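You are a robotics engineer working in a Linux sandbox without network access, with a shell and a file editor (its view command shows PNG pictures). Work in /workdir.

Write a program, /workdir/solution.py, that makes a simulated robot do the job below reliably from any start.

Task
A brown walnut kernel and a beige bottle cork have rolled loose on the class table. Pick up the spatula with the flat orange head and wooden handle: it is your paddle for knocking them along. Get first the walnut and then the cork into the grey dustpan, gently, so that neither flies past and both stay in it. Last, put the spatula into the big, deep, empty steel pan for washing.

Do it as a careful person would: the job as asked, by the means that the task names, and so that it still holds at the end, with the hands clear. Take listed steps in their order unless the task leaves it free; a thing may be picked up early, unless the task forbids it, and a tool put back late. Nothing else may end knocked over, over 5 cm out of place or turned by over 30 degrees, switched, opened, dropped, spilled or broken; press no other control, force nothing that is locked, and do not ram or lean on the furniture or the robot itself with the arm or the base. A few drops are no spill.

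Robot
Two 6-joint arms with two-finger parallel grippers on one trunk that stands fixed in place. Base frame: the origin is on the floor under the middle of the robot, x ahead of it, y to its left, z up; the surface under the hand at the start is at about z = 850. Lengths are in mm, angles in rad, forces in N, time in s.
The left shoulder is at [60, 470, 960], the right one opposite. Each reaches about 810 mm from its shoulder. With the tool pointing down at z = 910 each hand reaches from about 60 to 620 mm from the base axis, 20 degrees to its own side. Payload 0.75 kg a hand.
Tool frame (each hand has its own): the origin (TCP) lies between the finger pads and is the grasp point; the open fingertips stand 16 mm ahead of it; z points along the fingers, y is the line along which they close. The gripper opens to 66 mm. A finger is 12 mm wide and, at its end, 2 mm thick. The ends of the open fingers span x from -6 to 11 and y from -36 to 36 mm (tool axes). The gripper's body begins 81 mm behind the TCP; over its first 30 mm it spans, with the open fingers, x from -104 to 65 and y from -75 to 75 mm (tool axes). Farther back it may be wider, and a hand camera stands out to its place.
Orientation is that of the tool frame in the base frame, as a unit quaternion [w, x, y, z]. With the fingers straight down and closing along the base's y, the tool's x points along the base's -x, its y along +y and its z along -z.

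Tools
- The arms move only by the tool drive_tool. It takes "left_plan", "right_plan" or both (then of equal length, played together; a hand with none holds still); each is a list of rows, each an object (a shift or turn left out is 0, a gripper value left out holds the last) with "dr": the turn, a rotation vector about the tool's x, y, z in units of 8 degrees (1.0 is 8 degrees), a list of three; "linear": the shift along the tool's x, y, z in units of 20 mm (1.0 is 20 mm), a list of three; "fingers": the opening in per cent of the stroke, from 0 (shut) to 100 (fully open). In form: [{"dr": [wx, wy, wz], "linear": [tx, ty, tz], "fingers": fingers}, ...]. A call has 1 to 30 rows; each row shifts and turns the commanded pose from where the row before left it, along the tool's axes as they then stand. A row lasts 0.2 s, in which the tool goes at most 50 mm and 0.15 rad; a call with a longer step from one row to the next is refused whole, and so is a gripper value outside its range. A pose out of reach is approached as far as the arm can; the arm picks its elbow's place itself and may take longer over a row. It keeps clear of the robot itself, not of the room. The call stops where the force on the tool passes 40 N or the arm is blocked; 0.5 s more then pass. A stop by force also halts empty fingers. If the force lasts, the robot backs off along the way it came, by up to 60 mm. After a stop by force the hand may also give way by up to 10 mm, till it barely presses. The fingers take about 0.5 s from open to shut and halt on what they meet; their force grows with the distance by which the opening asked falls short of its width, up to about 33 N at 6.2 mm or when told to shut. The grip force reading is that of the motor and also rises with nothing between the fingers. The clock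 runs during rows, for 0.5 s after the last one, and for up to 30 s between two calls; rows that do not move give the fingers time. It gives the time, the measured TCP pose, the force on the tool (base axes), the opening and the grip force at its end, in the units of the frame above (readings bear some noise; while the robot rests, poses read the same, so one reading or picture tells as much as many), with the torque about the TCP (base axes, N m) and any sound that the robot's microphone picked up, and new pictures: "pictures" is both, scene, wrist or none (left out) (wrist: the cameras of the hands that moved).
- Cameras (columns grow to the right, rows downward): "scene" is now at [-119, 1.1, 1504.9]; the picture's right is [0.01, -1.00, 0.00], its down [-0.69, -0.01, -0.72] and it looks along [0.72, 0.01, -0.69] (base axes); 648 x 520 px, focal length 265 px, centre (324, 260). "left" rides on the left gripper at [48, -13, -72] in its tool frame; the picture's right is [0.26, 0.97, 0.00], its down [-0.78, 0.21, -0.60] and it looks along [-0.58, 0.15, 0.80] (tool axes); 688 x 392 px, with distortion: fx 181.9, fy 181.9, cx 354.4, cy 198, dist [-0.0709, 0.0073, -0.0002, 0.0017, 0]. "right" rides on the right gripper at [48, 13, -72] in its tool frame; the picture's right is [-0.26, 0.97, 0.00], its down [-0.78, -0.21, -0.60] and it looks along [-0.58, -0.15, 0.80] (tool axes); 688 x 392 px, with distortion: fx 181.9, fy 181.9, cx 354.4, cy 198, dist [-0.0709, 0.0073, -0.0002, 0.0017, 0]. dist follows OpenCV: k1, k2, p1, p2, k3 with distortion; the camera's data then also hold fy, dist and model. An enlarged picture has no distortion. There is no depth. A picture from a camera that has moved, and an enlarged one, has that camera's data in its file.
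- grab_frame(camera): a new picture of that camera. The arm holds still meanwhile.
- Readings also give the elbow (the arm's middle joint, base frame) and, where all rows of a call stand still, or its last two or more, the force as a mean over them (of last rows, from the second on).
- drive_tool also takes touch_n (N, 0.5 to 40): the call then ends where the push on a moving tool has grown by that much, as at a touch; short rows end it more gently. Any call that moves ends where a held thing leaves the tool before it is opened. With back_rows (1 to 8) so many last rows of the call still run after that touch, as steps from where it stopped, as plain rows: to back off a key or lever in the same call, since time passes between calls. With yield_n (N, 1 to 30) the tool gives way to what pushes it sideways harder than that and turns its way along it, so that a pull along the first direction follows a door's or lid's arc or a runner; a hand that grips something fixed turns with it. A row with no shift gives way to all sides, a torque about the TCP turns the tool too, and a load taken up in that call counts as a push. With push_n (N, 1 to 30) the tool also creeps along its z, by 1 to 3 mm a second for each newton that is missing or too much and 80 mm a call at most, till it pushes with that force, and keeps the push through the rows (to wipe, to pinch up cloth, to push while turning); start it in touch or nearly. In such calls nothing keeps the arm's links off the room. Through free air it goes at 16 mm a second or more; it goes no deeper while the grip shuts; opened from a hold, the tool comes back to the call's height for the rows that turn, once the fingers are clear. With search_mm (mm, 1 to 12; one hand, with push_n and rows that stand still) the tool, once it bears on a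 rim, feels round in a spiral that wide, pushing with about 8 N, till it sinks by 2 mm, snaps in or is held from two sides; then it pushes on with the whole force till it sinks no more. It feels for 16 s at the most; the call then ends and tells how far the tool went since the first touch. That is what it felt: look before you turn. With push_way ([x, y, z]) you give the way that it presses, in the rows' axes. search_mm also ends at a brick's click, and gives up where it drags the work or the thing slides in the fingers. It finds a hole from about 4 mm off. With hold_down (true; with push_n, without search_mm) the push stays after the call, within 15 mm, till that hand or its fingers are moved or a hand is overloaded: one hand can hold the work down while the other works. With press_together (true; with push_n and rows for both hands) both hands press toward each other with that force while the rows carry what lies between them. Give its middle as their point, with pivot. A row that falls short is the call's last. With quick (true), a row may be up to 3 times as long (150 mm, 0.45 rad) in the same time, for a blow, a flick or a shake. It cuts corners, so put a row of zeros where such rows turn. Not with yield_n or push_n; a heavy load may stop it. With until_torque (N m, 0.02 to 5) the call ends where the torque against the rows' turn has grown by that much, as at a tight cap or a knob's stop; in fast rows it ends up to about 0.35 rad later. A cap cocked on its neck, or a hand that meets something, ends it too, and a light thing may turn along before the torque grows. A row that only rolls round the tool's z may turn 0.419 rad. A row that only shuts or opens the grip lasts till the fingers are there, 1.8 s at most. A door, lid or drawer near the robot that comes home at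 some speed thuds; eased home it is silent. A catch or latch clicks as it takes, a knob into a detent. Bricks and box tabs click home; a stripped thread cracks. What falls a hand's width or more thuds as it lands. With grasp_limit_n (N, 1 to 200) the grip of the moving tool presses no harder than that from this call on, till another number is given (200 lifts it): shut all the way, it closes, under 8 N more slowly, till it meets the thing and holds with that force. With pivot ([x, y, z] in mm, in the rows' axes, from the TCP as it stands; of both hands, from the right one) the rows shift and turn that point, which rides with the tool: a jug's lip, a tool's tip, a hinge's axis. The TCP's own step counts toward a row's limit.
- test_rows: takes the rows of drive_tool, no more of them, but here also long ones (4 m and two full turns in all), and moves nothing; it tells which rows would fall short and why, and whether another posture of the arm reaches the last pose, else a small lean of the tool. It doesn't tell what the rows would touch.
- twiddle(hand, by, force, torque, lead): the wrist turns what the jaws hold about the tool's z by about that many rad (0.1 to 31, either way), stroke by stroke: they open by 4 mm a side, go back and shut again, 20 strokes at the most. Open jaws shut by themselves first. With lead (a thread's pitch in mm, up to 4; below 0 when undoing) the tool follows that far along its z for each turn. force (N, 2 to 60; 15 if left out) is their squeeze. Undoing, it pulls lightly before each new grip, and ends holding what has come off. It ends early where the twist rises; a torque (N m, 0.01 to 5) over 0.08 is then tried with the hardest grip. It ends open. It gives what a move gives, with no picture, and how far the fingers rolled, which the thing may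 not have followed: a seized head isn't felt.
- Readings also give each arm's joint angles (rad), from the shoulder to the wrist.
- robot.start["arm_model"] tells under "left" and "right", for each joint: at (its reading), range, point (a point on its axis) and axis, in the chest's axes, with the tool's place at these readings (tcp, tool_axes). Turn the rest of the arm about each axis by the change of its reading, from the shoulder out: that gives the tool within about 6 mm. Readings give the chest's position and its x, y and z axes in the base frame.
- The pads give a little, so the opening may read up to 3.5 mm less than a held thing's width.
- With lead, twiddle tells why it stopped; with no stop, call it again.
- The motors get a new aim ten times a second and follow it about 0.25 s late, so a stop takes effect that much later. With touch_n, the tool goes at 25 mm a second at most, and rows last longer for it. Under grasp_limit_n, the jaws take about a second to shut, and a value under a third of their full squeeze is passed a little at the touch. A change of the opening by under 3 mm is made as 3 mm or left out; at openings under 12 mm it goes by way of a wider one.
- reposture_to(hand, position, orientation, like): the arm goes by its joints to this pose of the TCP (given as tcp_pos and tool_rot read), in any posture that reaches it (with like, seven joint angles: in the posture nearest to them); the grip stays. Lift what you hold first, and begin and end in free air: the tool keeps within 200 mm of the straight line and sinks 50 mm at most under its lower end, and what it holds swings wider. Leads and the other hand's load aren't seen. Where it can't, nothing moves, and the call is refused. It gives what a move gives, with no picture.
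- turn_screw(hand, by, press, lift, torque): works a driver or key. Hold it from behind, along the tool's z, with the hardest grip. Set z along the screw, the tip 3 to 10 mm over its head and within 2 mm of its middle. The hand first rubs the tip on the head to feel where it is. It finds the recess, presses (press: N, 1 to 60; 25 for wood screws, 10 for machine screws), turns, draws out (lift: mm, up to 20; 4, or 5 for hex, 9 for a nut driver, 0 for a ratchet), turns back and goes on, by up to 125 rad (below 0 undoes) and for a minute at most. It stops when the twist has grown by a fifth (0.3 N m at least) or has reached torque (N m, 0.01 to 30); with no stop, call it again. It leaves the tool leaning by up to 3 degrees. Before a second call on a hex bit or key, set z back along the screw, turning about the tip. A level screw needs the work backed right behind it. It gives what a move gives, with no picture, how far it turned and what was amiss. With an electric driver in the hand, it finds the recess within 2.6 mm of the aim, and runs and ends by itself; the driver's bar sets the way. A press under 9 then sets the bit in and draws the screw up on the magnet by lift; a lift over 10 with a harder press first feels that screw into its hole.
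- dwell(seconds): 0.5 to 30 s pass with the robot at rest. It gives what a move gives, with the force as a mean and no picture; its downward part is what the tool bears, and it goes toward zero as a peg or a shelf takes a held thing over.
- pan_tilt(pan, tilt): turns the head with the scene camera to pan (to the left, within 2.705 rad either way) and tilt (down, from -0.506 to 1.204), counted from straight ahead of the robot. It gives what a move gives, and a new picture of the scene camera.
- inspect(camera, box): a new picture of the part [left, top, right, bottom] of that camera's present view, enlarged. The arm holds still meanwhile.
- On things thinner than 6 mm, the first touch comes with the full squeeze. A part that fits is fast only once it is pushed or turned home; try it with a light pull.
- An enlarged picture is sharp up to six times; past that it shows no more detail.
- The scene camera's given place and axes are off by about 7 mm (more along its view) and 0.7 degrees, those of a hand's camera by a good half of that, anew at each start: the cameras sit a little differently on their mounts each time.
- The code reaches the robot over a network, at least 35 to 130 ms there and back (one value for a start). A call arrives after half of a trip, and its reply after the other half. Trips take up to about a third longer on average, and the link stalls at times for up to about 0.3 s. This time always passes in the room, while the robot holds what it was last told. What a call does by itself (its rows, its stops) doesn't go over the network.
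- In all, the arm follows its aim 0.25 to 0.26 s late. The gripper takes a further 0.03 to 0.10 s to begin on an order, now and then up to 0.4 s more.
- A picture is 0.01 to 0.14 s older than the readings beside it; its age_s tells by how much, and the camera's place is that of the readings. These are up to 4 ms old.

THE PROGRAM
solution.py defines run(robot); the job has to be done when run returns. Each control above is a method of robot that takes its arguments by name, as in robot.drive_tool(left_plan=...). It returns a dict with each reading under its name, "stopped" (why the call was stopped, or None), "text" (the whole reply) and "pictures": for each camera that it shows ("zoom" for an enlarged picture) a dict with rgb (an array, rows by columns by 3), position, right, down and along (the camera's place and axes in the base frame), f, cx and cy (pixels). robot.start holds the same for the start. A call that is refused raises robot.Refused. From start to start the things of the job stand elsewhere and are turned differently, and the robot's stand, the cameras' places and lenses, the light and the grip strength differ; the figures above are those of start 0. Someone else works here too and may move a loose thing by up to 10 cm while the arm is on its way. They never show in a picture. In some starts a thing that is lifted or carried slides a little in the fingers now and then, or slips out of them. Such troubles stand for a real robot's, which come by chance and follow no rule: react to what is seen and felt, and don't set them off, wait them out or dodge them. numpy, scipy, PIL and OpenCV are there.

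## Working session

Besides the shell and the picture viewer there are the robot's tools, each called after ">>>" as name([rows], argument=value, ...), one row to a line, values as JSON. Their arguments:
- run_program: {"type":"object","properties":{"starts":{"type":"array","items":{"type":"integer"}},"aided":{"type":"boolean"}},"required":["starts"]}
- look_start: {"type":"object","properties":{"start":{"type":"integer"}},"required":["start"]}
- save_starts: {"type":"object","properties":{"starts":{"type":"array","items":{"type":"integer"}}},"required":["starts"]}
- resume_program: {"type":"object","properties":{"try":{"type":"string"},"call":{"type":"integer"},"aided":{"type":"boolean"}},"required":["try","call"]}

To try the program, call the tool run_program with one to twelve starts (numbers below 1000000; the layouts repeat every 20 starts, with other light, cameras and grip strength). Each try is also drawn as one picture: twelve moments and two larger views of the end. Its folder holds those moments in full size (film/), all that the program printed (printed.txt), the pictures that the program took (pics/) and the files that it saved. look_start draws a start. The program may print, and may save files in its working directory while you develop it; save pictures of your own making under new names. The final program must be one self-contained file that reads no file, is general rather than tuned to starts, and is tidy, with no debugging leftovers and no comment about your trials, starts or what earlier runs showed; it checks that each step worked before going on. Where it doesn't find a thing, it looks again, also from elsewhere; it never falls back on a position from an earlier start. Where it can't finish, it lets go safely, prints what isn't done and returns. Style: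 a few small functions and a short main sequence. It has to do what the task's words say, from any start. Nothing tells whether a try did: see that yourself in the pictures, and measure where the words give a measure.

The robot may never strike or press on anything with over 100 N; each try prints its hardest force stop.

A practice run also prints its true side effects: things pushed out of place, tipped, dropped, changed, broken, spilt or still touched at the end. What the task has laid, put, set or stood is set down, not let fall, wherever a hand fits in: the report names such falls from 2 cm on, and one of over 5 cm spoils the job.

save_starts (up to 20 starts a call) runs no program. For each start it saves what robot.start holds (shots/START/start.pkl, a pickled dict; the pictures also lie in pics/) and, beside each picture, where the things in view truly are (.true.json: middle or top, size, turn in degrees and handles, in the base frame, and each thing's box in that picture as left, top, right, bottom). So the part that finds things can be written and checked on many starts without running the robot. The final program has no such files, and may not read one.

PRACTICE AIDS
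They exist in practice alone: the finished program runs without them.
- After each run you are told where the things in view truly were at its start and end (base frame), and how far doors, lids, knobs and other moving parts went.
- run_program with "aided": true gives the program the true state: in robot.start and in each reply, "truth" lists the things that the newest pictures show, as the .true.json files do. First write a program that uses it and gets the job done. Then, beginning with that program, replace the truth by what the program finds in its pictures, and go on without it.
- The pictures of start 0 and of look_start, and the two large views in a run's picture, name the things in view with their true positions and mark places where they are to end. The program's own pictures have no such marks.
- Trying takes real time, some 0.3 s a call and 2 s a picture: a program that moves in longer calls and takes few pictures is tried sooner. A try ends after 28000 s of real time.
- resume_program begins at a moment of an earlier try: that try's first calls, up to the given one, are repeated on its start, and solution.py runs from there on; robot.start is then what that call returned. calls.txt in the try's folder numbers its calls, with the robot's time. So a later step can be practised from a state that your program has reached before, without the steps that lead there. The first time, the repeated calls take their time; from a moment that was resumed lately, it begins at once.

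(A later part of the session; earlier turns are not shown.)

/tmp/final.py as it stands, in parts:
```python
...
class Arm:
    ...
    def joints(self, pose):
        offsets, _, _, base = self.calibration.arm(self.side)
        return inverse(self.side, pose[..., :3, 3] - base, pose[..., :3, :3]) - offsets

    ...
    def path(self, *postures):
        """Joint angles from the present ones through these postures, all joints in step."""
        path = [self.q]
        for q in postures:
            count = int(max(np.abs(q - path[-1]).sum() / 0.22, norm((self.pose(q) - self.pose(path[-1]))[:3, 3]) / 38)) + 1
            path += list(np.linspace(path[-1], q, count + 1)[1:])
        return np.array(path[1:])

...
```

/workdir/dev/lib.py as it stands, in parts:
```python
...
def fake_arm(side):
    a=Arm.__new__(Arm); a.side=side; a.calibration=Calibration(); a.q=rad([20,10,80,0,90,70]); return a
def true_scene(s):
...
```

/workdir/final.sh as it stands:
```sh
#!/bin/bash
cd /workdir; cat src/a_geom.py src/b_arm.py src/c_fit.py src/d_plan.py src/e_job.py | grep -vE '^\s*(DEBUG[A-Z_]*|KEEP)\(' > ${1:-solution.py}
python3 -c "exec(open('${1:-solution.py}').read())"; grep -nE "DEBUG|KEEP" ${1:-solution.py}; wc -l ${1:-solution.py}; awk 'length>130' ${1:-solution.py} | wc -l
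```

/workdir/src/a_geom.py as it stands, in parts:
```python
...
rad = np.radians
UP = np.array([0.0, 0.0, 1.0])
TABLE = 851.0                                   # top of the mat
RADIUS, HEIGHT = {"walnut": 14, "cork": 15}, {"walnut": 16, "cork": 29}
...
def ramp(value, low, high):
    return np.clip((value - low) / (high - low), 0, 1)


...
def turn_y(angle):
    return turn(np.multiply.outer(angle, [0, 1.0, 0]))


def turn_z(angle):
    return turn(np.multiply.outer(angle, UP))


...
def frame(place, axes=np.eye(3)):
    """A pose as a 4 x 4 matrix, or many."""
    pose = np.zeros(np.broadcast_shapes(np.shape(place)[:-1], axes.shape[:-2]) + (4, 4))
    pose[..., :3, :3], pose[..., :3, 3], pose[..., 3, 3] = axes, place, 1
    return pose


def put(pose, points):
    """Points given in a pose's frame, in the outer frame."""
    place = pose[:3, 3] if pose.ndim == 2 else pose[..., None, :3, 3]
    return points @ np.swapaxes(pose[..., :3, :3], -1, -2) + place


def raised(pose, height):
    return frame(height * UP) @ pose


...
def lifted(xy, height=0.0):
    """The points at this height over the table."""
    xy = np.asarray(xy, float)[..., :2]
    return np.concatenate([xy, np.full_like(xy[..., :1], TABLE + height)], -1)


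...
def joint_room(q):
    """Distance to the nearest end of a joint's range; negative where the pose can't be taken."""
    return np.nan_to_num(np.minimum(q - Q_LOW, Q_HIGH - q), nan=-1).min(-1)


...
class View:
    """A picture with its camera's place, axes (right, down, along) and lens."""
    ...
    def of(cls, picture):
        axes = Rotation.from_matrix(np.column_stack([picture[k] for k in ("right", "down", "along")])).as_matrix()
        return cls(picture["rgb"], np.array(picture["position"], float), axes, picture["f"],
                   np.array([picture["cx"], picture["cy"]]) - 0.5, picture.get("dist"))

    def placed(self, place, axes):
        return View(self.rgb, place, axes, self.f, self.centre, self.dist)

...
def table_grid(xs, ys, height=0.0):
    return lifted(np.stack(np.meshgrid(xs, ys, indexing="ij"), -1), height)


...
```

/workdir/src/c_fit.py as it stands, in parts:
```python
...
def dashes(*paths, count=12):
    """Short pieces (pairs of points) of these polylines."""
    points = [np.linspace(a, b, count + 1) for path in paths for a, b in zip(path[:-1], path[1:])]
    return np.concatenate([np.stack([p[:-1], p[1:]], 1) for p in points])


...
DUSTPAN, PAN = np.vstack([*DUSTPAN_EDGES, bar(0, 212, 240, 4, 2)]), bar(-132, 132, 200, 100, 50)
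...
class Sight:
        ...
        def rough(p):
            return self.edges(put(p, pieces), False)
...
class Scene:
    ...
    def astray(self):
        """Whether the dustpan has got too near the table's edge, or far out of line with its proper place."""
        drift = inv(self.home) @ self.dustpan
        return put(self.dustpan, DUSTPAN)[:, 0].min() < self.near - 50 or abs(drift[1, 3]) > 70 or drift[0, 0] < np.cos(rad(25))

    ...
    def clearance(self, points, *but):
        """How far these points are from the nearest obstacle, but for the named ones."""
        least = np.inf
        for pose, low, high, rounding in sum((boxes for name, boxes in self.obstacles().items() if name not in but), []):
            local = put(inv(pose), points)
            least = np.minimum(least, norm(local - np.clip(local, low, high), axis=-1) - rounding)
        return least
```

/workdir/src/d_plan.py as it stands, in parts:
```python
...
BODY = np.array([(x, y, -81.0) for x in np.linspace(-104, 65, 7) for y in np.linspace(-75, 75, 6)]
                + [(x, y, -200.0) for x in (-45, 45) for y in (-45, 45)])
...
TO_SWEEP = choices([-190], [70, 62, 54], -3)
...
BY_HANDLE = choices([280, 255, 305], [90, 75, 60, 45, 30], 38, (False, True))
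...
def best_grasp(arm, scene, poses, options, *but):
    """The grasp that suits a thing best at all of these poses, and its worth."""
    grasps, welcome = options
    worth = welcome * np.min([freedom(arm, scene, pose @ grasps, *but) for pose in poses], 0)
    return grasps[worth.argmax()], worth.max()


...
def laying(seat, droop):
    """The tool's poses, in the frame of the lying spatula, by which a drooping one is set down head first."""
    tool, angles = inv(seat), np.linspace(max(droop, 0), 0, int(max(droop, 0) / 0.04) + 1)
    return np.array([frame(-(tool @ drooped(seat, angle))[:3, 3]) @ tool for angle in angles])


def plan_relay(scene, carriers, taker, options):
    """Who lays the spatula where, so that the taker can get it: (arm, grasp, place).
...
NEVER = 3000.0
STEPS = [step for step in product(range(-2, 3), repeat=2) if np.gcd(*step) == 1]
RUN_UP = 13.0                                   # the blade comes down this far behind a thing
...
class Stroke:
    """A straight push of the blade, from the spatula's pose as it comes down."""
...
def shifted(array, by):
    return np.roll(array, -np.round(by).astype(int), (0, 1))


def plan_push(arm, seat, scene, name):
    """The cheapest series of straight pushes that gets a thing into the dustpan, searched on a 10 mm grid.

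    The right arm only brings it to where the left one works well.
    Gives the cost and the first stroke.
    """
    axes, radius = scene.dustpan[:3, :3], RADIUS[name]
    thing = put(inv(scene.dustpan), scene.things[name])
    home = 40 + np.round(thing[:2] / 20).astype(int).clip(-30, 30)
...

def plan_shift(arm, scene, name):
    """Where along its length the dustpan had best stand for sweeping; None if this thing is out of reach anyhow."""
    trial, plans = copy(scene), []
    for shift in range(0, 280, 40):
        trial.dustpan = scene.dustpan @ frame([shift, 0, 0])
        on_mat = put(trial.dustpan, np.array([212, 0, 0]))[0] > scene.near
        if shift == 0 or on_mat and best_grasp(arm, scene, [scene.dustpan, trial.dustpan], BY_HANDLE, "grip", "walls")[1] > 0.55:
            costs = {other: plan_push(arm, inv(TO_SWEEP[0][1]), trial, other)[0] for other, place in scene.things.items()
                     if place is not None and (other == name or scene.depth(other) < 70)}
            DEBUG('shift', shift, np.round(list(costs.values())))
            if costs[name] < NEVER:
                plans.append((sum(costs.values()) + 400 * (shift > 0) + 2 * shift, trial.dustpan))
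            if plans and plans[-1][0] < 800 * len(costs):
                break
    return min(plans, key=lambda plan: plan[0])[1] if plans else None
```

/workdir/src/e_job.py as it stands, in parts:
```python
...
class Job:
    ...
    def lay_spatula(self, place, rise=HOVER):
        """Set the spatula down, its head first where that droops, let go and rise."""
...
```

```bash
cd /workdir && awk 'length>126{print FNR": "$0}' /tmp/final.py; python3 - <<'E'
import ast,re,collections
src=open('/tmp/final.py').read(); t=ast.parse(src)
names=collections.Counter(re.findall(r'[A-Za-z_]\w*',src))
defs=[n.name for n in ast.walk(t) if isinstance(n,(ast.FunctionDef,ast.ClassDef))]+[x.id for n in t.body if isinstance(n,ast.Assign) for tg in n.targets for x in ast.walk(tg) if isinstance(x,ast.Name)]
print('unused',[d for d in defs if names[d]<2])
for f in ast.walk(t):
    if isinstance(f,ast.FunctionDef):
        st={x.id for x in ast.walk(f) if isinstance(x,ast.Name) and isinstance(x.ctx,ast.Store)}; ld={x.id for x in ast.walk(f) if isinstance(x,ast.Name) and isinstance(x.ctx,ast.Load)}
        if st-ld-{'_'}: print(f.name,st-ld)
        if f.end_lineno-f.lineno>30: print('long',f.name,f.end_lineno-f.lineno)
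E
```

```text
384:         view = View.of(self.robot.grab_frame(camera=self.side)["pictures"][self.side]).placed(self.mount.place, self.mount.axes)
442: PAN_EDGES = dashes(*([(x, y, 100), (-x, y, 100), (-x, -y, 100), (x, -y, 100), (x, y, 100)] for x, y in ((129.5, 97), (124.5, 92))))
478:         greys = rgb[(np.ptp(rgb, axis=-1) < 0.3 * rgb.max(-1)) & (rgb[..., 0] > 0.35 * np.median(rgb[mat, 0])) & (rgb.max(-1) < 245)]
481:         tan = (g - b - np.median((g - b)[mat] / (r - b)[mat]) * (r - b)) / (r + 0.15 * np.median(r[mat]))   # 0 for mat, greys and blends
520:         pose = max((pose @ frame([x, y, 0], turn_z(a)) for x, y, a in product(*np.outer([3, 4, 0.015], np.arange(-3, 4)))), key=rough)
692:         return put(self.dustpan, DUSTPAN)[:, 0].min() < self.near - 50 or abs(drift[1, 3]) > 70 or drift[0, 0] < np.cos(rad(25))
698:         tops = [(put(self.dustpan, square * [95, 108, 0] + [106, 0, 5]), 0.06), (put(self.pan, square * [120, 86, 0] + 100 * UP), 0.06)]
699:         tops += [(place + 4 * square + HEIGHT[name] / 2 * UP, 0.7) for name, place in self.things.items() if place is not None]
729: GRIPPER = np.vstack([BODY, [(x, y * (24 + 45 * s), 16 - 97 * s) for x in (-6, 11) for y in (-1, 1) for s in (0, 0.2, 0.45, 0.7)]])
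781:     room = [scene.clearance(outline)] + [(np.abs(put(inv(d), outline) - [106, 0, 0]) - [106, 120, 99]).max(-1) for d in (scene.dustpan, scene.home)]
881:             return np.min([shifted(field, ((aside + w) * across - behind * way) / 2.5)[::4, ::4] for w in np.linspace(-26, 26, 5)], 0) - 4
892:                     reach *= put(frame(0 * UP, blade) @ inv(seat), BODY)[:, 2].min() > 103       # the hand passes over everything
901:         for k, least, best in zip(lengths, np.min([c[0] for c in costs], 0), np.argmin([c[0][:, home[0], home[1]] for c in costs], 0)):
904:             pushes.append((least, k * np.array(step), Stroke(scene.dustpan, frame(place, blade), direction, RUN_UP + k * stride)))
920:         if shift == 0 or on_mat and best_grasp(arm, scene, [scene.dustpan, trial.dustpan], BY_HANDLE, "grip", "walls")[1] > 0.55:
1012:         starts = [arm.q] + [start for start in arm.joints(np.array([raised(arm.pose(), h) for h in (60, 130)])) if joint_room(start) > 0]
1076:             return self.lay_spatula(plan_relay(self.scene, [(self.holder, laying(self.level, self.droop), 1)], taker, options)[2])
unused []
long plan_push 55
long update 33
```

```bash
cd /workdir && cp src/d_plan.py /tmp/d_old.py && python3 - <<'E'
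def sub(f,a,b):
    s=open(f).read(); assert s.count(a)==1,(f,a,s.count(a)); open(f,'w').write(s.replace(a,b))
A,B,C,D,E='src/a_geom.py','src/b_arm.py','src/c_fit.py','src/d_plan.py','src/e_job.py'
s=open(D).read(); i=s.index('def plan_push'); j=s.index('def plan_shift')
s=s[:i]+'''class Ground:
    """The table around a thing as a 10 mm grid along the dustpan's axes, with what it costs to push the thing there."""

    def __init__(self, scene, name):
        self.dustpan, self.radius = scene.dustpan, RADIUS[name]
        thing = put(inv(scene.dustpan), scene.things[name])
        self.start = tuple(40 + np.round(thing[:2] / 20).astype(int).clip(-30, 30))
        local = table_grid(*(thing[k] + 2.5 * (np.arange(320) - 4 * self.start[k]) for k in (0, 1)), -TABLE)
        fine = put(scene.dustpan, local)
        self.fixed, self.higher = (scene.clearance(fine + height * UP, *scene.things) for height in (8, 45))
        self.loose = scene.clearance(fine + 8 * UP, name)
        self.cells, self.x, self.y = fine[::4, ::4], local[::4, ::4, 0], local[::4, ::4, 1]
        self.on_lip = (self.x > -self.radius - 8) & (self.x < 80) & (np.abs(self.y) < 125)
        fixed, loose = (room[::4, ::4] - self.radius for room in (self.fixed, self.loose))
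        on_mat = self.cells[..., 0] - scene.near
        self.rough = 1 + 8 * ramp(fixed, 18, -2) ** 2 + 5 * ramp(loose, 8, -8) + 8 * ramp(on_mat, 25, -5)
        self.rough += NEVER * (on_mat < -35)
        self.rough[:2] = self.rough[:, :2] = NEVER

    def blades(self, arm, seat, direction):
        """Ways to hold the blade across this direction: (slant, the spatula's axes, the arm's ease at each cell)."""
        edge = self.cells[::2, ::2] - (self.radius + 4) * direction + 35 * UP
        for slant, facing in product((0, 15, -10, 30), (1, -1)):
            axes = turn_z(np.arctan2(*facing * direction[1::-1])) @ turn_y(rad(90 - facing * slant))
            over_all = put(frame(0 * UP, axes) @ inv(seat), BODY)[:, 2].min() > 103
            yield slant, axes, np.kron(arm.ease(frame(edge, axes) @ inv(seat)) * over_all, np.ones((2, 2)))

    def pushes(self, arm, seat, step):
        """The pushes by multiples of a grid step: (cost from each cell, cells moved, best stroke from the thing's cell)."""
        way, stride, back = step / norm(step), 10 * norm(step), self.radius + 4 + RUN_UP
        across, lengths = np.array([-way[1], way[0]]), np.arange(1, int(200 / stride) + 1)
        direction, sideways = self.dustpan[:3, :2] @ way, self.dustpan[:3, :2] @ across
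        going = self.rough + self.on_lip * (1 - way[0]) * (12 + 12 * (self.x > 0))

        def room(field, behind, aside):
            offsets = np.outer(aside + np.linspace(-26, 26, 5), across) - behind * way
            return np.min([shifted(field, offset / 2.5)[::4, ::4] for offset in offsets], 0) - 4

        costs, blades = [], []
        for aside, (slant, axes, ease) in product((0, -10, 10, -19, 19), self.blades(arm, seat, direction)):
            landing = np.minimum(room(self.loose, back, aside), room(self.higher, back + 37 * np.tan(rad(slant)), aside))
            passing = room(self.fixed, self.radius + 4, aside)
            start = 70 + 2.5 * abs(aside) + 3 * abs(slant) + 300 * ramp(landing, 14, 1) ** 2
            start += NEVER * ((landing < 1) | (shifted(ease, -1.5 * way) == 0))
            moving = going + 2 * (1 - ease) + 8 * ramp(passing, 12, 0) ** 2 + NEVER * ((passing < 0) | (ease == 0))
            travel = np.cumsum([shifted(moving, k * step) for k in lengths], 0) * stride
            costs.append(start + travel + ((lengths * stride) ** 2 / 300)[:, None, None])
            blades.append(frame(self.cells[self.start] - back * direction + aside * sideways, axes))
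        for k, cost in zip(lengths, np.stack(costs, -1)):
            yield cost.min(-1), k * step, Stroke(self.dustpan, blades[cost[self.start].argmin()], direction, RUN_UP + k * stride)


def plan_push(arm, seat, scene, name):
    """The cost and the first stroke of the cheapest series of straight pushes that gets a thing into the dustpan.

    The right arm only brings it to where the left one works well.
    """
    ground = Ground(scene, name)
    pushes = [push for step in STEPS for push in ground.pushes(arm, seat, step)]
    inside = (ground.x > 100) & (ground.x < 170) & (np.abs(ground.y) < 100)
    handy = norm(ground.cells - lifted([scene.near + 90, 10]), axis=-1) < 60
    onward = goal = np.where(inside if arm.side == "left" else handy, 0, NEVER)
    for _ in range(7):
        totals = np.array([cost + shifted(onward, by) for cost, by, _ in pushes])
        value = totals.min(0).clip(0, NEVER)
        onward = np.minimum(goal, np.where(ground.on_lip, NEVER, ndimage.uniform_filter(value, 3)))
    return value[ground.start], pushes[totals.argmin(0)[ground.start]][2]


'''+s[j:]
s=s.replace("STEPS = [step for step in","STEPS = [np.array(step) for step in")
open(D,'w').write(s)
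sub(B,'''        view = View.of(self.robot.grab_frame(camera=self.side)["pictures"][self.side]).placed(self.mount.place, self.mount.axes)
''','''        picture = self.robot.grab_frame(camera=self.side)["pictures"][self.side]
        view = View.of(picture).placed(self.mount.place, self.mount.axes)
''')
sub(C,'''PAN_EDGES = dashes(*([(x, y, 100), (-x, y, 100), (-x, -y, 100), (x, -y, 100), (x, y, 100)] for x, y in ((129.5, 97), (124.5, 92))))''',
'''PAN_EDGES = dashes(*([(x, y, 100), (-x, y, 100), (-x, -y, 100), (x, -y, 100), (x, y, 100)]
                     for x, y in ((129.5, 97), (124.5, 92))))''')
sub(C,'''        greys = rgb[(np.ptp(rgb, axis=-1) < 0.3 * rgb.max(-1)) & (rgb[..., 0] > 0.35 * np.median(rgb[mat, 0])) & (rgb.max(-1) < 245)]
''','''        lit = (rgb[..., 0] > 0.35 * np.median(rgb[mat, 0])) & (rgb.max(-1) < 245)
        greys = rgb[lit & (np.ptp(rgb, axis=-1) < 0.3 * rgb.max(-1))]
''')
sub(C,'''        tan = (g - b - np.median((g - b)[mat] / (r - b)[mat]) * (r - b)) / (r + 0.15 * np.median(r[mat]))   # 0 for mat, greys and blends
''','''        yellower = g - b - np.median((g - b)[mat] / (r - b)[mat]) * (r - b)       # 0 for the mat, greys and their blends
        tan = yellower / (r + 0.15 * np.median(r[mat]))
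''')
sub(C,'''        pose = max((pose @ frame([x, y, 0], turn_z(a)) for x, y, a in product(*np.outer([3, 4, 0.015], np.arange(-3, 4)))), key=rough)
''','''        shifts = product(*np.outer([3, 4, 0.015], np.arange(-3, 4)))
        pose = max((pose @ frame([x, y, 0], turn_z(angle)) for x, y, angle in shifts), key=rough)
''')
sub(C,'''        drift = inv(self.home) @ self.dustpan
        return put(self.dustpan, DUSTPAN)[:, 0].min() < self.near - 50 or''','''        nearest, drift = put(self.dustpan, DUSTPAN)[:, 0].min(), inv(self.home) @ self.dustpan
        return nearest < self.near - 50 or''')
sub(C,'''[106, 0, 5]), 0.06), (put(self.pan,''','''[106, 0, 5]), 0.06),
                (put(self.pan,''')
sub(C,'''0.7) for name, place in self.things.items() if place is not None]''','''0.7)
                 for name, place in self.things.items() if place is not None]''')
sub(D,'''GRIPPER = np.vstack([BODY, [(x, y * (24 + 45 * s), 16 - 97 * s) for x in (-6, 11) for y in (-1, 1) for s in (0, 0.2, 0.45, 0.7)]])''',
'''FINGERS = np.array([(x, y * (24 + 45 * s), 16 - 97 * s) for x in (-6, 11) for y in (-1, 1) for s in (0, 0.2, 0.45, 0.7)])
GRIPPER = np.vstack([BODY, FINGERS])''')
sub(D,'''    room = [scene.clearance(outline)] + [(np.abs(put(inv(d), outline) - [106, 0, 0]) - [106, 120, 99]).max(-1) for d in (scene.dustpan, scene.home)]
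''','''    room = [(np.abs(put(inv(d), outline) - [106, 0, 0]) - [106, 120, 99]).max(-1) for d in (scene.dustpan, scene.home)]
    room.append(scene.clearance(outline))
''')
sub(D,'''        if shift == 0 or on_mat and best_grasp(arm, scene, [scene.dustpan, trial.dustpan], BY_HANDLE, "grip", "walls")[1] > 0.55:
''','''        _, worth = best_grasp(arm, scene, [scene.dustpan, trial.dustpan], BY_HANDLE, "grip", "walls")
        if shift == 0 or (on_mat and worth > 0.55):
''')
sub(E,'''        starts = [arm.q] + [start for start in arm.joints(np.array([raised(arm.pose(), h) for h in (60, 130)])) if joint_room(start) > 0]
''','''        higher = arm.joints(np.array([raised(arm.pose(), height) for height in (60, 130)]))
        starts = [arm.q, *higher[joint_room(higher) > 0]]
''')
sub(E,'''            return self.lay_spatula(plan_relay(self.scene, [(self.holder, laying(self.level, self.droop), 1)], taker, options)[2])
''','''            _, _, place = plan_relay(self.scene, [(self.holder, laying(self.level, self.droop), 1)], taker, options)
            return self.lay_spatula(place)
''')
E
cat > /tmp/r.py <<'E'
import sys; sys.path.insert(0,'/workdir/dev')
import lib; from lib import *
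new=plan_push; G=dict(vars(lib)); exec(open('/tmp/d_old.py').read(),G); old=G['plan_push']
for s in (0,3,7,8,12):
    sc=true_scene(s)
    for side in ('left','right'):
        arm=fake_arm(side); t=time.time(); a=new(arm,inv(TO_SWEEP[0][1]),sc,'cork'); t1=time.time(); b=old(arm,inv(TO_SWEEP[0][1]),sc,'cork'); t2=time.time()
        print(s,side,round(a[0],2),round(b[0],2),np.abs(a[1].blade-b[1].blade).max().round(3),a[1].length-b[1].length,round(t1-t,2),round(t2-t1,2))
E
python3 /tmp/r.py; ./final.sh /tmp/final.py; ./build.sh
```

```text
0 left 1063.79 1063.79 0.0 0.0 1.54 1.13
0 right 315.33 315.33 0.0 0.0 1.64 1.16
3 left 717.14 717.14 0.0 0.0 1.57 1.13
3 right 80.33 80.33 0.0 0.0 1.59 1.14
7 left 2472.61 2472.61 0.0 0.0 1.48 1.04
7 right 519.26 519.26 0.0 0.0 1.51 1.05
8 left 2644.53 2644.53 0.0 0.0 1.42 1.02
8 right 151.39 151.39 0.0 0.0 1.46 1.01
12 left 1041.04 1041.04 0.0 0.0 1.48 1.01
12 right 3000.0 3000.0 0.0 0.0 1.4 1.0
1263 /tmp/final.py
0
```

>>> run_program(starts=[302,304,306,310,312,316,317,319], aided=true)

```text
start 302: the program ran to its end; ended at 808 s after 533 calls; force stops 0; side effects: pan was pushed out of place; dustpan was pushed out of place; picture: runs/023_start302/film.png
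truly, at the start (base frame, mm): dough spatula middle [298.0, -167.0, 856.0], turned 93.0 degrees; walnut kernel middle [412.0, 136.0, 855.0], turned -169.0 degrees; dustpan middle [538.0, 290.0, 883.0], turned 180.0 degrees; bottle cork middle [482.0, 121.0, 865.0], turned -91.0 degrees; deep steel pan middle [565.0, -310.0, 901.0], turned -79.0 degrees; baking mat middle [500.0, 53.0, 851.0], its own corners [[250.0, 398.0, 851.0], [250.0, -292.0, 851.0], [749.0, -290.0, 851.0], [750.0, 398.0, 851.0]], 100% lying open
truly, at the end (base frame, mm): dough spatula middle [536.0, -483.0, 860.0], turned 86.0 degrees; walnut kernel middle [486.0, 245.0, 860.0], turned -157.0 degrees; dustpan middle [526.0, 341.0, 883.0], turned -160.0 degrees; bottle cork middle [475.0, 300.0, 867.0], turned -63.0 degrees; deep steel pan middle [538.0, -477.0, 901.0], turned -124.0 degrees; lidded tub lid middle [518.0, -705.0, 916.0], turned 180.0 degrees; lidded tub middle [518.0, -705.0, 884.0], turned 180.0 degrees; baking mat middle [505.0, -655.0, 851.0], its own corners [[255.0, -315.0, 851.0], [255.0, -995.0, 851.0], [755.0, -995.0, 851.0], [755.0, -315.0, 851.0]], 100% lying open; lidded tub lid middle [530.0, 780.0, 916.0], turned -177.0 degrees; lidded tub middle [530.0, 780.0, 884.0], turned -177.0 degrees; baking mat middle [515.0, 813.0, 851.0], its own corners [[269.0, 1170.0, 851.0], [262.0, 460.0, 851.0], [762.0, 456.0, 851.0], [769.0, 1165.0, 851.0]], 100% lying open; baking spit middle [805.0, 707.0, 882.0], turned -90.0 degrees

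start 304: the program ran to its end; ended at 608 s after 399 calls; force stops 0; side effects: none; picture: runs/023_start304/film.png
truly, at the start (base frame, mm): dough spatula middle [391.0, -19.0, 856.0], turned -19.0 degrees; walnut kernel middle [422.0, 98.0, 856.0], turned 61.0 degrees; dustpan middle [588.0, 340.0, 883.0], turned 180.0 degrees; bottle cork middle [474.0, 116.0, 865.0], turned -144.0 degrees; deep steel pan middle [598.0, -255.0, 901.0], turned 108.0 degrees; baking mat middle [550.0, 103.0, 851.0], its own corners [[300.0, 448.0, 851.0], [300.0, -242.0, 851.0], [800.0, -242.0, 851.0], [800.0, 448.0, 851.0]], 100% lying open
truly, at the end (base frame, mm): dough spatula middle [596.0, -258.0, 860.0], turned 77.0 degrees; dustpan middle [604.0, 352.0, 883.0], turned -171.0 degrees; bottle cork middle [552.0, 267.0, 867.0], turned 58.0 degrees; deep steel pan middle [596.0, -256.0, 901.0], turned 108.0 degrees; lidded tub lid middle [570.0, -650.0, 916.0], turned -180.0 degrees; lidded tub middle [570.0, -650.0, 884.0], turned -180.0 degrees; baking mat middle [555.0, -605.0, 851.0], its own corners [[305.0, -265.0, 851.0], [305.0, -945.0, 851.0], [805.0, -945.0, 851.0], [805.0, -265.0, 851.0]], 100% lying open; lidded tub lid middle [580.0, 830.0, 916.0], turned -177.0 degrees; lidded tub middle [580.0, 830.0, 884.0], turned -177.0 degrees; baking mat middle [565.0, 863.0, 851.0], its own corners [[318.0, 1220.0, 851.0], [312.0, 510.0, 851.0], [812.0, 506.0, 851.0], [818.0, 1216.0, 851.0]], 100% lying open; baking spit middle [855.0, 758.0, 882.0], turned -90.0 degrees

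start 306: the program ran to its end; ended at 510 s after 315 calls; force stops 0; side effects: none; picture: runs/023_start306/film.png
truly, at the start (base frame, mm): dough spatula middle [301.0, -16.0, 856.0], turned -112.0 degrees; walnut kernel middle [371.0, 174.0, 856.0], turned -38.0 degrees; dustpan middle [502.0, 367.0, 883.0], turned 176.0 degrees; bottle cork middle [531.0, 161.0, 865.0], turned -114.0 degrees; deep steel pan middle [592.0, -244.0, 901.0], turned -83.0 degrees; baking mat middle [500.0, 103.0, 851.0], its own corners [[250.0, 448.0, 851.0], [250.0, -242.0, 851.0], [750.0, -242.0, 851.0], [750.0, 448.0, 851.0]], 100% lying open; lidded tub lid middle [520.0, -650.0, 916.0], turned -180.0 degrees; baking mat middle [505.0, -605.0, 851.0], its own corners [[255.0, -265.0, 851.0], [255.0, -945.0, 851.0], [755.0, -945.0, 851.0], [755.0, -265.0, 851.0]], 100% lying open; lidded tub middle [520.0, -650.0, 884.0], turned -180.0 degrees
truly, at the end (base frame, mm): dough spatula middle [587.0, -247.0, 860.0], turned 66.0 degrees; walnut kernel middle [424.0, 261.0, 861.0], turned -94.0 degrees; dustpan middle [503.0, 359.0, 883.0], turned 176.0 degrees; bottle cork middle [434.0, 302.0, 871.0], turned -85.0 degrees; deep steel pan middle [592.0, -244.0, 901.0], turned -83.0 degrees; lidded tub lid middle [520.0, -650.0, 916.0], turned -180.0 degrees; lidded tub middle [520.0, -650.0, 884.0], turned -180.0 degrees; baking mat middle [505.0, -605.0, 851.0], its own corners [[255.0, -265.0, 851.0], [255.0, -945.0, 851.0], [755.0, -945.0, 851.0], [755.0, -265.0, 851.0]], 100% lying open; lidded tub lid middle [530.0, 830.0, 916.0], turned -177.0 degrees; lidded tub middle [530.0, 830.0, 884.0], turned -177.0 degrees; baking mat middle [515.0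, 863.0, 851.0], its own corners [[268.0, 1220.0, 851.0], [262.0, 510.0, 851.0], [762.0, 506.0, 851.0], [768.0, 1216.0, 851.0]], 100% lying open; baking spit middle [805.0, 758.0, 882.0], turned -90.0 degrees

start 310: the program ran to its end; ended at 433 s after 271 calls; force stops 0; side effects: none; picture: runs/023_start310/film.png
truly, at the start (base frame, mm): dough spatula middle [326.0, -155.0, 856.0], turned -82.0 degrees; walnut kernel middle [305.0, 69.0, 856.0], turned -149.0 degrees; dustpan middle [582.0, 193.0, 883.0], turned -173.0 degrees; bottle cork middle [559.0, -27.0, 865.0], turned 60.0 degrees; deep steel pan middle [596.0, -445.0, 901.0], turned -70.0 degrees; baking mat middle [550.0, -47.0, 851.0], its own corners [[300.0, 298.0, 851.0], [300.0, -392.0, 851.0], [800.0, -392.0, 851.0], [800.0, 298.0, 851.0]], 100% lying open; lidded tub lid middle [580.0, 680.0, 916.0], turned -177.0 degrees; lidded tub middle [580.0, 680.0, 884.0], turned -177.0 degrees
truly, at the end (base frame, mm): dough spatula middle [592.0, -448.0, 860.0], turned -39.0 degrees; dustpan middle [592.0, 195.0, 883.0], turned -171.0 degrees; bottle cork middle [541.0, 104.0, 867.0], turned 102.0 degrees; deep steel pan middle [596.0, -445.0, 901.0], turned -70.0 degrees; lidded tub lid middle [580.0, 680.0, 916.0], turned -177.0 degrees; lidded tub middle [580.0, 680.0, 884.0], turned -177.0 degrees; lidded tub lid middle [570.0, -800.0, 916.0], turned -180.0 degrees; baking mat middle [565.0, 713.0, 851.0], its own corners [[319.0, 1070.0, 851.0], [312.0, 360.0, 851.0], [812.0, 356.0, 851.0], [819.0, 1065.0, 851.0]], 100% lying open; baking mat middle [555.0, -755.0, 851.0], its own corners [[305.0, -415.0, 851.0], [305.0, -1095.0, 851.0], [805.0, -1095.0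, 851.0], [805.0, -415.0, 851.0]], 100% lying open; lidded tub middle [570.0, -800.0, 884.0], turned -180.0 degrees

start 312: the program ran to its end; ended at 454 s after 299 calls; force stops 0; side effects: none; picture: runs/023_start312/film.png
truly, at the start (base frame, mm): dough spatula middle [319.0, -65.0, 856.0], turned -79.0 degrees; walnut kernel middle [338.0, 184.0, 856.0], turned -31.0 degrees; dustpan middle [588.0, 290.0, 883.0], turned 180.0 degrees; bottle cork middle [618.0, 87.0, 865.0], turned -174.0 degrees; deep steel pan middle [627.0, -317.0, 901.0], turned -66.0 degrees; baking mat middle [550.0, 53.0, 851.0], its own corners [[300.0, 398.0, 851.0], [300.0, -292.0, 851.0], [800.0, -292.0, 851.0], [800.0, 398.0, 851.0]], 100% lying open
truly, at the end (base frame, mm): dough spatula middle [619.0, -319.0, 860.0], turned -36.0 degrees; walnut kernel middle [528.0, 220.0, 861.0], turned -85.0 degrees; dustpan middle [596.0, 292.0, 883.0], turned -179.0 degrees; bottle cork middle [524.0, 255.0, 870.0], turned 172.0 degrees; deep steel pan middle [627.0, -317.0, 901.0], turned -66.0 degrees; lidded tub lid middle [570.0, -700.0, 916.0], turned -180.0 degrees; lidded tub middle [570.0, -700.0, 884.0], turned -180.0 degrees; baking mat middle [555.0, -655.0, 851.0], its own corners [[305.0, -315.0, 851.0], [305.0, -995.0, 851.0], [805.0, -995.0, 851.0], [805.0, -315.0, 851.0]], 100% lying open; lidded tub lid middle [580.0, 780.0, 916.0], turned -177.0 degrees; lidded tub middle [580.0, 780.0, 884.0], turned -177.0 degrees; baking mat middle [565.0, 813.0, 851.0], its own corners [[318.0, 1170.0, 851.0], [312.0, 460.0, 851.0], [812.0, 456.0, 851.0], [818.0, 1166.0, 851.0]], 100% lying open; baking spit middle [855.0, 708.0, 882.0],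 turned -90.0 degrees

start 316: the program ran to its end; ended at 546 s after 346 calls; force stops 0; side effects: none; picture: runs/023_start316/film.png
truly, at the start (base frame, mm): dough spatula middle [314.0, -100.0, 856.0], turned -80.0 degrees; walnut kernel middle [311.0, 60.0, 855.0], turned -114.0 degrees; dustpan middle [533.0, 252.0, 883.0], turned 171.0 degrees; bottle cork middle [551.0, 38.0, 866.0], turned -39.0 degrees; deep steel pan middle [492.0, -340.0, 901.0], turned -92.0 degrees; baking mat middle [500.0, 3.0, 851.0], its own corners [[251.0, 347.0, 851.0], [250.0, -342.0, 851.0], [750.0, -342.0, 851.0], [750.0, 348.0, 851.0]], 100% lying open
truly, at the end (base frame, mm): dough spatula middle [487.0, -332.0, 860.0], turned -61.0 degrees; walnut kernel middle [471.0, 188.0, 861.0], turned 119.0 degrees; dustpan middle [550.0, 257.0, 883.0], turned 175.0 degrees; bottle cork middle [485.0, 231.0, 867.0], turned 128.0 degrees; deep steel pan middle [492.0, -340.0, 901.0], turned -92.0 degrees; lidded tub lid middle [530.0, 730.0, 916.0], turned -177.0 degrees; lidded tub lid middle [520.0, -750.0, 916.0], turned -180.0 degrees; lidded tub middle [530.0, 730.0, 884.0], turned -177.0 degrees; baking mat middle [505.0, -705.0, 851.0], its own corners [[255.0, -365.0, 851.0], [255.0, -1045.0, 851.0], [755.0, -1045.0, 851.0], [755.0, -365.0, 851.0]], 100% lying open; lidded tub middle [520.0, -750.0, 884.0], turned -180.0 degrees; baking mat middle [515.0, 763.0, 851.0], its own corners [[268.0, 1120.0, 851.0], [262.0, 410.0, 851.0], [762.0, 406.0, 851.0], [768.0, 1116.0, 851.0]], 100% lying open; baking spit middle [805.0, 658.0, 882.0], turned -90.0 degrees

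start 317: the program ran to its end; ended at 860 s after 522 calls; force stops 0; side effects: none; picture: runs/023_start317/film.png
truly, at the start (base frame, mm): dough spatula middle [315.0, -104.0, 856.0], turned -96.0 degrees; walnut kernel middle [387.0, 34.0, 856.0], turned -154.0 degrees; dustpan middle [523.0, 239.0, 883.0], turned 170.0 degrees; bottle cork middle [522.0, 10.0, 865.0], turned 108.0 degrees; deep steel pan middle [541.0, -367.0, 901.0], turned -169.0 degrees; baking mat middle [550.0, 3.0, 851.0], its own corners [[300.0, 348.0, 851.0], [300.0, -342.0, 851.0], [800.0, -342.0, 851.0], [800.0, 348.0, 851.0]], 100% lying open
truly, at the end (base frame, mm): dough spatula middle [537.0, -377.0, 860.0], turned 44.0 degrees; walnut kernel middle [424.0, 186.0, 860.0], turned 71.0 degrees; dustpan middle [517.0, 237.0, 883.0], turned 167.0 degrees; bottle cork middle [449.0, 226.0, 867.0], turned 73.0 degrees; deep steel pan middle [541.0, -367.0, 901.0], turned -169.0 degrees; lidded tub lid middle [580.0, 730.0, 916.0], turned -177.0 degrees; lidded tub lid middle [570.0, -750.0, 916.0], turned -180.0 degrees; lidded tub middle [580.0, 730.0, 884.0], turned -177.0 degrees; baking mat middle [555.0, -705.0, 851.0], its own corners [[305.0, -365.0, 851.0], [305.0, -1045.0, 851.0], [805.0, -1045.0, 851.0], [805.0, -365.0, 851.0]], 100% lying open; lidded tub middle [570.0, -750.0, 884.0], turned -180.0 degrees; baking mat middle [565.0, 763.0, 851.0], its own corners [[319.0, 1120.0, 851.0], [312.0, 410.0, 851.0], [812.0, 406.0, 851.0], [819.0, 1115.0, 851.0]], 100% lying open; baking spit middle [855.0, 657.0, 882.0], turned -90.0 degrees
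Not done: the spatula into the steel pan (the spatula wasn't found)

start 319: the program ran to its end; ended at 738 s after 430 calls; force stops 0; side effects: none; picture: runs/023_start319/film.png
truly, at the start (base frame, mm): dough spatula middle [441.0, -127.0, 856.0], turned -175.0 degrees; walnut kernel middle [459.0, 10.0, 855.0], turned -174.0 degrees; dustpan middle [637.0, 190.0, 883.0], turned 180.0 degrees; bottle cork middle [550.0, -20.0, 865.0], turned -180.0 degrees; deep steel pan middle [600.0, -350.0, 901.0], turned -90.0 degrees; baking mat middle [600.0, -47.0, 851.0], its own corners [[350.0, 298.0, 851.0], [350.0, -392.0, 851.0], [850.0, -392.0, 851.0], [850.0, 298.0, 851.0]], 100% lying open
truly, at the end (base frame, mm): dough spatula middle [594.0, -358.0, 860.0], turned 59.0 degrees; walnut kernel middle [580.0, 92.0, 860.0], turned -125.0 degrees; dustpan middle [639.0, 188.0, 883.0], turned -175.0 degrees; bottle cork middle [581.0, 128.0, 867.0], turned -45.0 degrees; deep steel pan middle [600.0, -350.0, 901.0], turned -90.0 degrees; lidded tub lid middle [638.0, 690.0, 916.0], turned 180.0 degrees; lidded tub middle [638.0, 690.0, 884.0], turned 180.0 degrees; baking mat middle [615.0, 713.0, 851.0], its own corners [[368.0, 1070.0, 851.0], [362.0, 360.0, 851.0], [862.0, 356.0, 851.0], [868.0, 1066.0, 851.0]], 100% lying open; lidded tub lid middle [620.0, -800.0, 916.0], turned -180.0 degrees; baking mat middle [605.0, -755.0, 851.0], its own corners [[355.0, -415.0, 851.0], [355.0, -1095.0, 851.0], [855.0, -1095.0, 851.0], [855.0, -415.0, 851.0]], 100% lying open; lidded tub middle [620.0, -800.0, 884.0], turned -180.0 degrees
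```

```bash
cd /workdir; dev/brief.sh 023_start302; dev/brief.sh 023_start317
```

```text
#5 D538 290 y180 
#25 D538 290 y180 s0 [702 897] relay 0.97 gripped STOP clock: 96.6 TROUBLE the right arm was stopped 
#37 D538 290 y180 s0 [698 896] relay 0.97 gripped STOP clock: 134.1 TROUBLE the right arm was stopped 
#57 D538 290 y180 s0 [695 895] gripped a71/190 
#69 D538 290 y180 Pw(431,130>-10,-0 L93 d- g0) a68/192 
#92 D538 290 y180 Pw(318,103>-0,10 L93 d- g0) a64/192 
#116 D538 290 y180 Pw(296,219>10,0 L153 d-58 g0) flick (425 210 10 y165 t15) a60/198 
#152 D544 293 y-178 Pw(388,215>10,0 L63 d24 g0) a40/203 
#181 D550 299 y-175 Pc(504,129>-10,-1 L143 d- g0) a36/205 
#208 D550 299 y-175 s0 [586] relay 0.96 release 
#228 D549 297 y-175 s0 [582] gripped a43/191 
#243 D533 353 y-156 Pc(343,79>0,10 L147 d- g0) a41/192 
#267 D533 353 y-156 Pc(320,230>9,4 L153 d-63 g0) flick (392 258 19 y-77 t41) a34/200 
#298 D537 356 y-156 s0 [203] relay 0.96 release 
#316 D536 356 y-156 s0 [238] gripped STOP clock: 527.0 TROUBLE the left arm was stopped 
#328 D537 356 y-156 s0 [238] gripped a60/190 
#340 D537 356 y-156 Pc(341,238>9,4 L133 d-46 g0) flick (397 258 19 y-79 t36) a57/190 
#369 D541 360 y-155 Pc(363,249>9,4 L113 d-28 g0) flick (411 259 20 y-80 t35) a50/193 
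#395 D550 367 y-152 Pc(363,244>9,5 L133 d-42 g0) flick (417 267 20 y-80 t44) a42/194 
#422 D555 371 y-151 Pc(387,262>9,5 L113 d-20 g0) a34/195 
#461 D555 371 y-151 relay 0.96 release 
#474 D555 371 y-151 handle slid 
#493 D525 341 y-161 gripped a68/191 
#505 D526 341 y-160 release washed 0.99 [-5.  -6.5  0. ] 
#529 D526 341 y-160 END real 2805

#5 D523 239 y170 
#25 D523 239 y170 s0 [1290 1608] s40 [ 727 1024] s80 [642 976] handle slid 
#44 D601 222 y170 s0 [639 993] s40 [599 857] gripped a67/191 
#58 D601 222 y170 Pw(392,4>-3,10 L125 d- g0) a65/191 
#81 D601 222 y170 Pw(332,112>6,8 L80 d- g0) a61/192 
#103 D601 222 y170 Pw(360,192>10,-2 L143 d-53 g0) flick (421 180 5 y70 t18) a55/193 
#135 D606 223 y172 Pw(386,183>10,-1 L123 d-34 g0) a55/197 
#178 D609 223 y173 Pc(544,-8>-8,6 L170 d- g0) a53/203 
#208 D612 223 y173 Pc(372,61>1,10 L143 d- g0) a45/205 
#234 D613 223 y173 Pc(374,225>10,-1 L153 d-61 g0) flick (446 214 20 y103 t39) a43/204 
#267 D620 223 y174 Pc(399,221>10,-1 L133 d-42 g0) flick (453 213 20 y105 t39) a34/209 
#296 D627 222 y175 s0 [203] relay 0.96 release 
#310 D626 223 y173 s0 [238] gripped a51/190 
#322 D624 221 y173 Pc(404,218>10,-1 L133 d-40 g0) flick (460 209 19 y102 t50) a47/191 
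#352 D632 219 y174 Pc(431,211>10,-1 L113 d-22 g0) a44/191 
#393 D631 219 y175 relay 0.95 release 
#407 D630 219 y175 handle slid 
#423 D519 237 y168 gripped a90/192 
#440 D517 237 y167 STOP clock: 689.6 TROUBLE the right arm was stopped 
#450 D517 237 y167 TROUBLE the spatula wasn't found 
#468 D517 237 y167 TROUBLE the spatula wasn't found 
#486 D517 237 y167 TROUBLE the spatula wasn't found 
#504 D517 237 y167 TROUBLE the spatula wasn't found 
#522 D517 237 y167 END real 2749
```

```bash
cd /workdir && f(){ awk -v a=$2 -v b=$3 '{ if ($3 ~ /^#/) n=substr($3,2)+0; if(n>=a&&n<=b)print}' runs/$1/debug.txt | grep -vE "^(left|right|chest|head)|things |  *pan 0|dustpan 0|fit \[" | cut -c1-230; }; declare -f f > dev/f.sh; f 023_start302 25 60; echo; f 023_start302 225 245; grep -A25 "STOP" runs/023_start302/debug.txt | grep -E "^stopped|tcp_pos|sound|heard"
```

```text
 158   77 #25 SCENE dp [529.2 290.6] 0 (538 290 32 y180 t0) pan [ 556.3 -306.3] -79 (565 -310 50 y-79 t0) sp (array([ 291.8, -161.7]), 93) (298 -167 5 y93 t0)
 158   77 #25        walnut [399.6 139. ] in dp [  41.6 -151.4] (412 136 4 y-169 t24) cork [471.7 124.1] in dp [ 113.7 -166.4] (482 121 14 y-91 t0)
 161   77 #25 shift 0 [702. 897.]
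 162   77 #25 relay 0.97
 162   77 #25 travel right [ 53.  12. 102.   1.  65. -40.] 0.28
 182   89 #27 sight right 69 78 1.2
 185   89 #28 bared [0.0, 0.0, 0.0, 0.0]
 185   89 #28 take 0.71 0.0 [ 0.4 -1.3  0. ] 1.51
 195   94 #32 gripped 15.0 23.9 [-1.1 -0.7  0.4]
 202   97 #33 STOP clock: 96.6
stopped in row 6 (right hand): the held thing left the tool; the commanded pose is now the measured one
 203   97 #34 TROUBLE the right arm was stopped
 203   97 #34 travel right [-14.  18.  55.   0. 107.  76.] 0.26
 217  103 #37 SCENE dp [530.1 292.1] 0 (538 290 32 y180 t0) pan [ 558.8 -306.9] -79 (565 -310 50 y-79 t0) sp (array([ 292.5, -164.6]), 94) (298 -169 5 y94 t0)
 217  103 #37        walnut [400.6 139.7] in dp [  41.2 -151.6] (412 136 4 y-169 t24) cork [473.  125.1] in dp [ 113.4 -166.7] (482 121 14 y-91 t0)
 221  103 #37 shift 0 [698. 896.]
 221  103 #37 relay 0.97
 221  103 #37 travel right [ 53.  11. 103.   1.  65. -41.] 0.28
 241  116 #39 sight right 69 74 0.2
 243  116 #40 bared [0.0, 0.0, 0.0, 0.0]
 243  116 #40 take 0.7 0.0 [ 0.  -0.9  0. ] 0.43
 262  123 #47 gripped 15.0 23.7 [ 0.3 -0.6  0.2]
 267  125 #48 travel right [48. 48. 41.  1. 90. 93.] 0.24
 281  130 #50 sight right 77 80 0.8
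 283  130 #51 bared [0.0, 0.0, 0.0, 0.0]
 295  134 #53 STOP clock: 134.1
stopped in row 3 (right hand): the held thing left the tool; the commanded pose is now the measured one
 298  135 #54 TROUBLE the right arm was stopped
 298  135 #54 travel right [-14.  18.  55.   0. 107.  76.] 0.29
 314  140 #57 SCENE dp [530.2 291.6] 0 (538 290 32 y180 t0) pan [ 558.  -302.9] -78 (565 -309 50 y-79 t0) sp (array([422.2, -34.2]), -45) (427 -38 5 y-46 t0)
 314  140 #57        walnut [400.3 139.1] in dp [  40.7 -151.7] (412 136 4 y-169 t24) cork [473.  124.5] in dp [ 113.3 -166.8] (482 121 14 y-91 t0)
 317  140 #57 shift 0 [695. 895.]
 317  140 #57 travel left [56. 28. 78. -1. 51. 13.] 0.21
 338  150 #59 sight left 69 73 0.9
 341  150 #60 bared [0.0, 0.0, 0.0, 0.0]
 341  150 #60 take 1.0 0.0 [-1.3  0.7  0. ] 1.38

1197  386 #225 travel left [-14.  18.  55.   0. 107.  76.] 0.19
1210  391 #228 SCENE dp [540.2 300.4] 5 (549 297 32 y-175 t0) pan [ 558.9 -308.3] -79 (565 -309 50 y-79 t0) sp (array([462.3,  75.1]), 15) (470 70 5 y14 t0)
1210  391 #228        walnut [479.1 221.3] in dp [103.5 -73.3] (487 215 9 y-172 t17) cork [344.3 111.4] in dp [ -40.6 -170.7] (354 108 14 y-94 t0)
1211  391 #228 shift 0 [582.]
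1211  391 #228 travel left [ 57.  33.  70. -16.  69.  78.] 0.18
1231  399 #230 sight left 78 78 0.3
1234  399 #231 bared [0.0, 0.0, 0.0, 0.0]
1234  399 #231 take 1.0 0.0 [ 0.5 -0.2  0. ] 0.46
1265  406 #238 gripped 15.1 24.1 [ 0.8 -1.5  0.4]
1275  408 #239 travel left [-14.  18.  55.   0. 107.  76.] 0.19
1293  412 #241 seat fit 26.98 [ 1.2 -0.3 -0.9] -0.74 match 1.0
1293  412 #241 seat angle 43.0 pad [-191.2    0.3    3.3] gap 14.8
1298  412 #243 SCENE dp [524.  358.9] 24 (533 353 32 y-156 t0) pan [ 558.8 -308.2] -79 (565 -309 50 y-79 t0) sp None (478 617 200 y94 t44)
1298  412 #243        walnut [492.9 260.7] in dp [102.5 -76.5] (501 255 9 y-153 t17) cork [344.3 111.3] in dp [ -94.6 -151. ] (354 108 14 y-94 t0)
1300  412 #243 PUSH cork [343.2  79.3] [ 0.4 10. ] 147.16 depth -inf -inf gap 0
1300  412 #243 travel left [ 39.   3.  90.  41.  61. 117.] 0.24
1321  422 #245 sight left 187 205 2.0
left_tcp_pos: [486.6, 575.8, 1106.2]
right_tcp_pos: [294.3, -149.4, 911.7]
stopped in row 6 (right hand): the held thing left the tool; the commanded pose is now the measured one
left_tcp_pos: [486.6, 576.1, 1106.6]
right_tcp_pos: [436.7, -45.5, 877.1]
stopped in row 3 (right hand): the held thing left the tool; the commanded pose is now the measured one
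left_tcp_pos: [466.3, 111.5, 920.1]
right_tcp_pos: [484.1, -577.7, 1107.6]
stopped in row 6 (left hand): the held thing left the tool; the commanded pose is now the measured one
```

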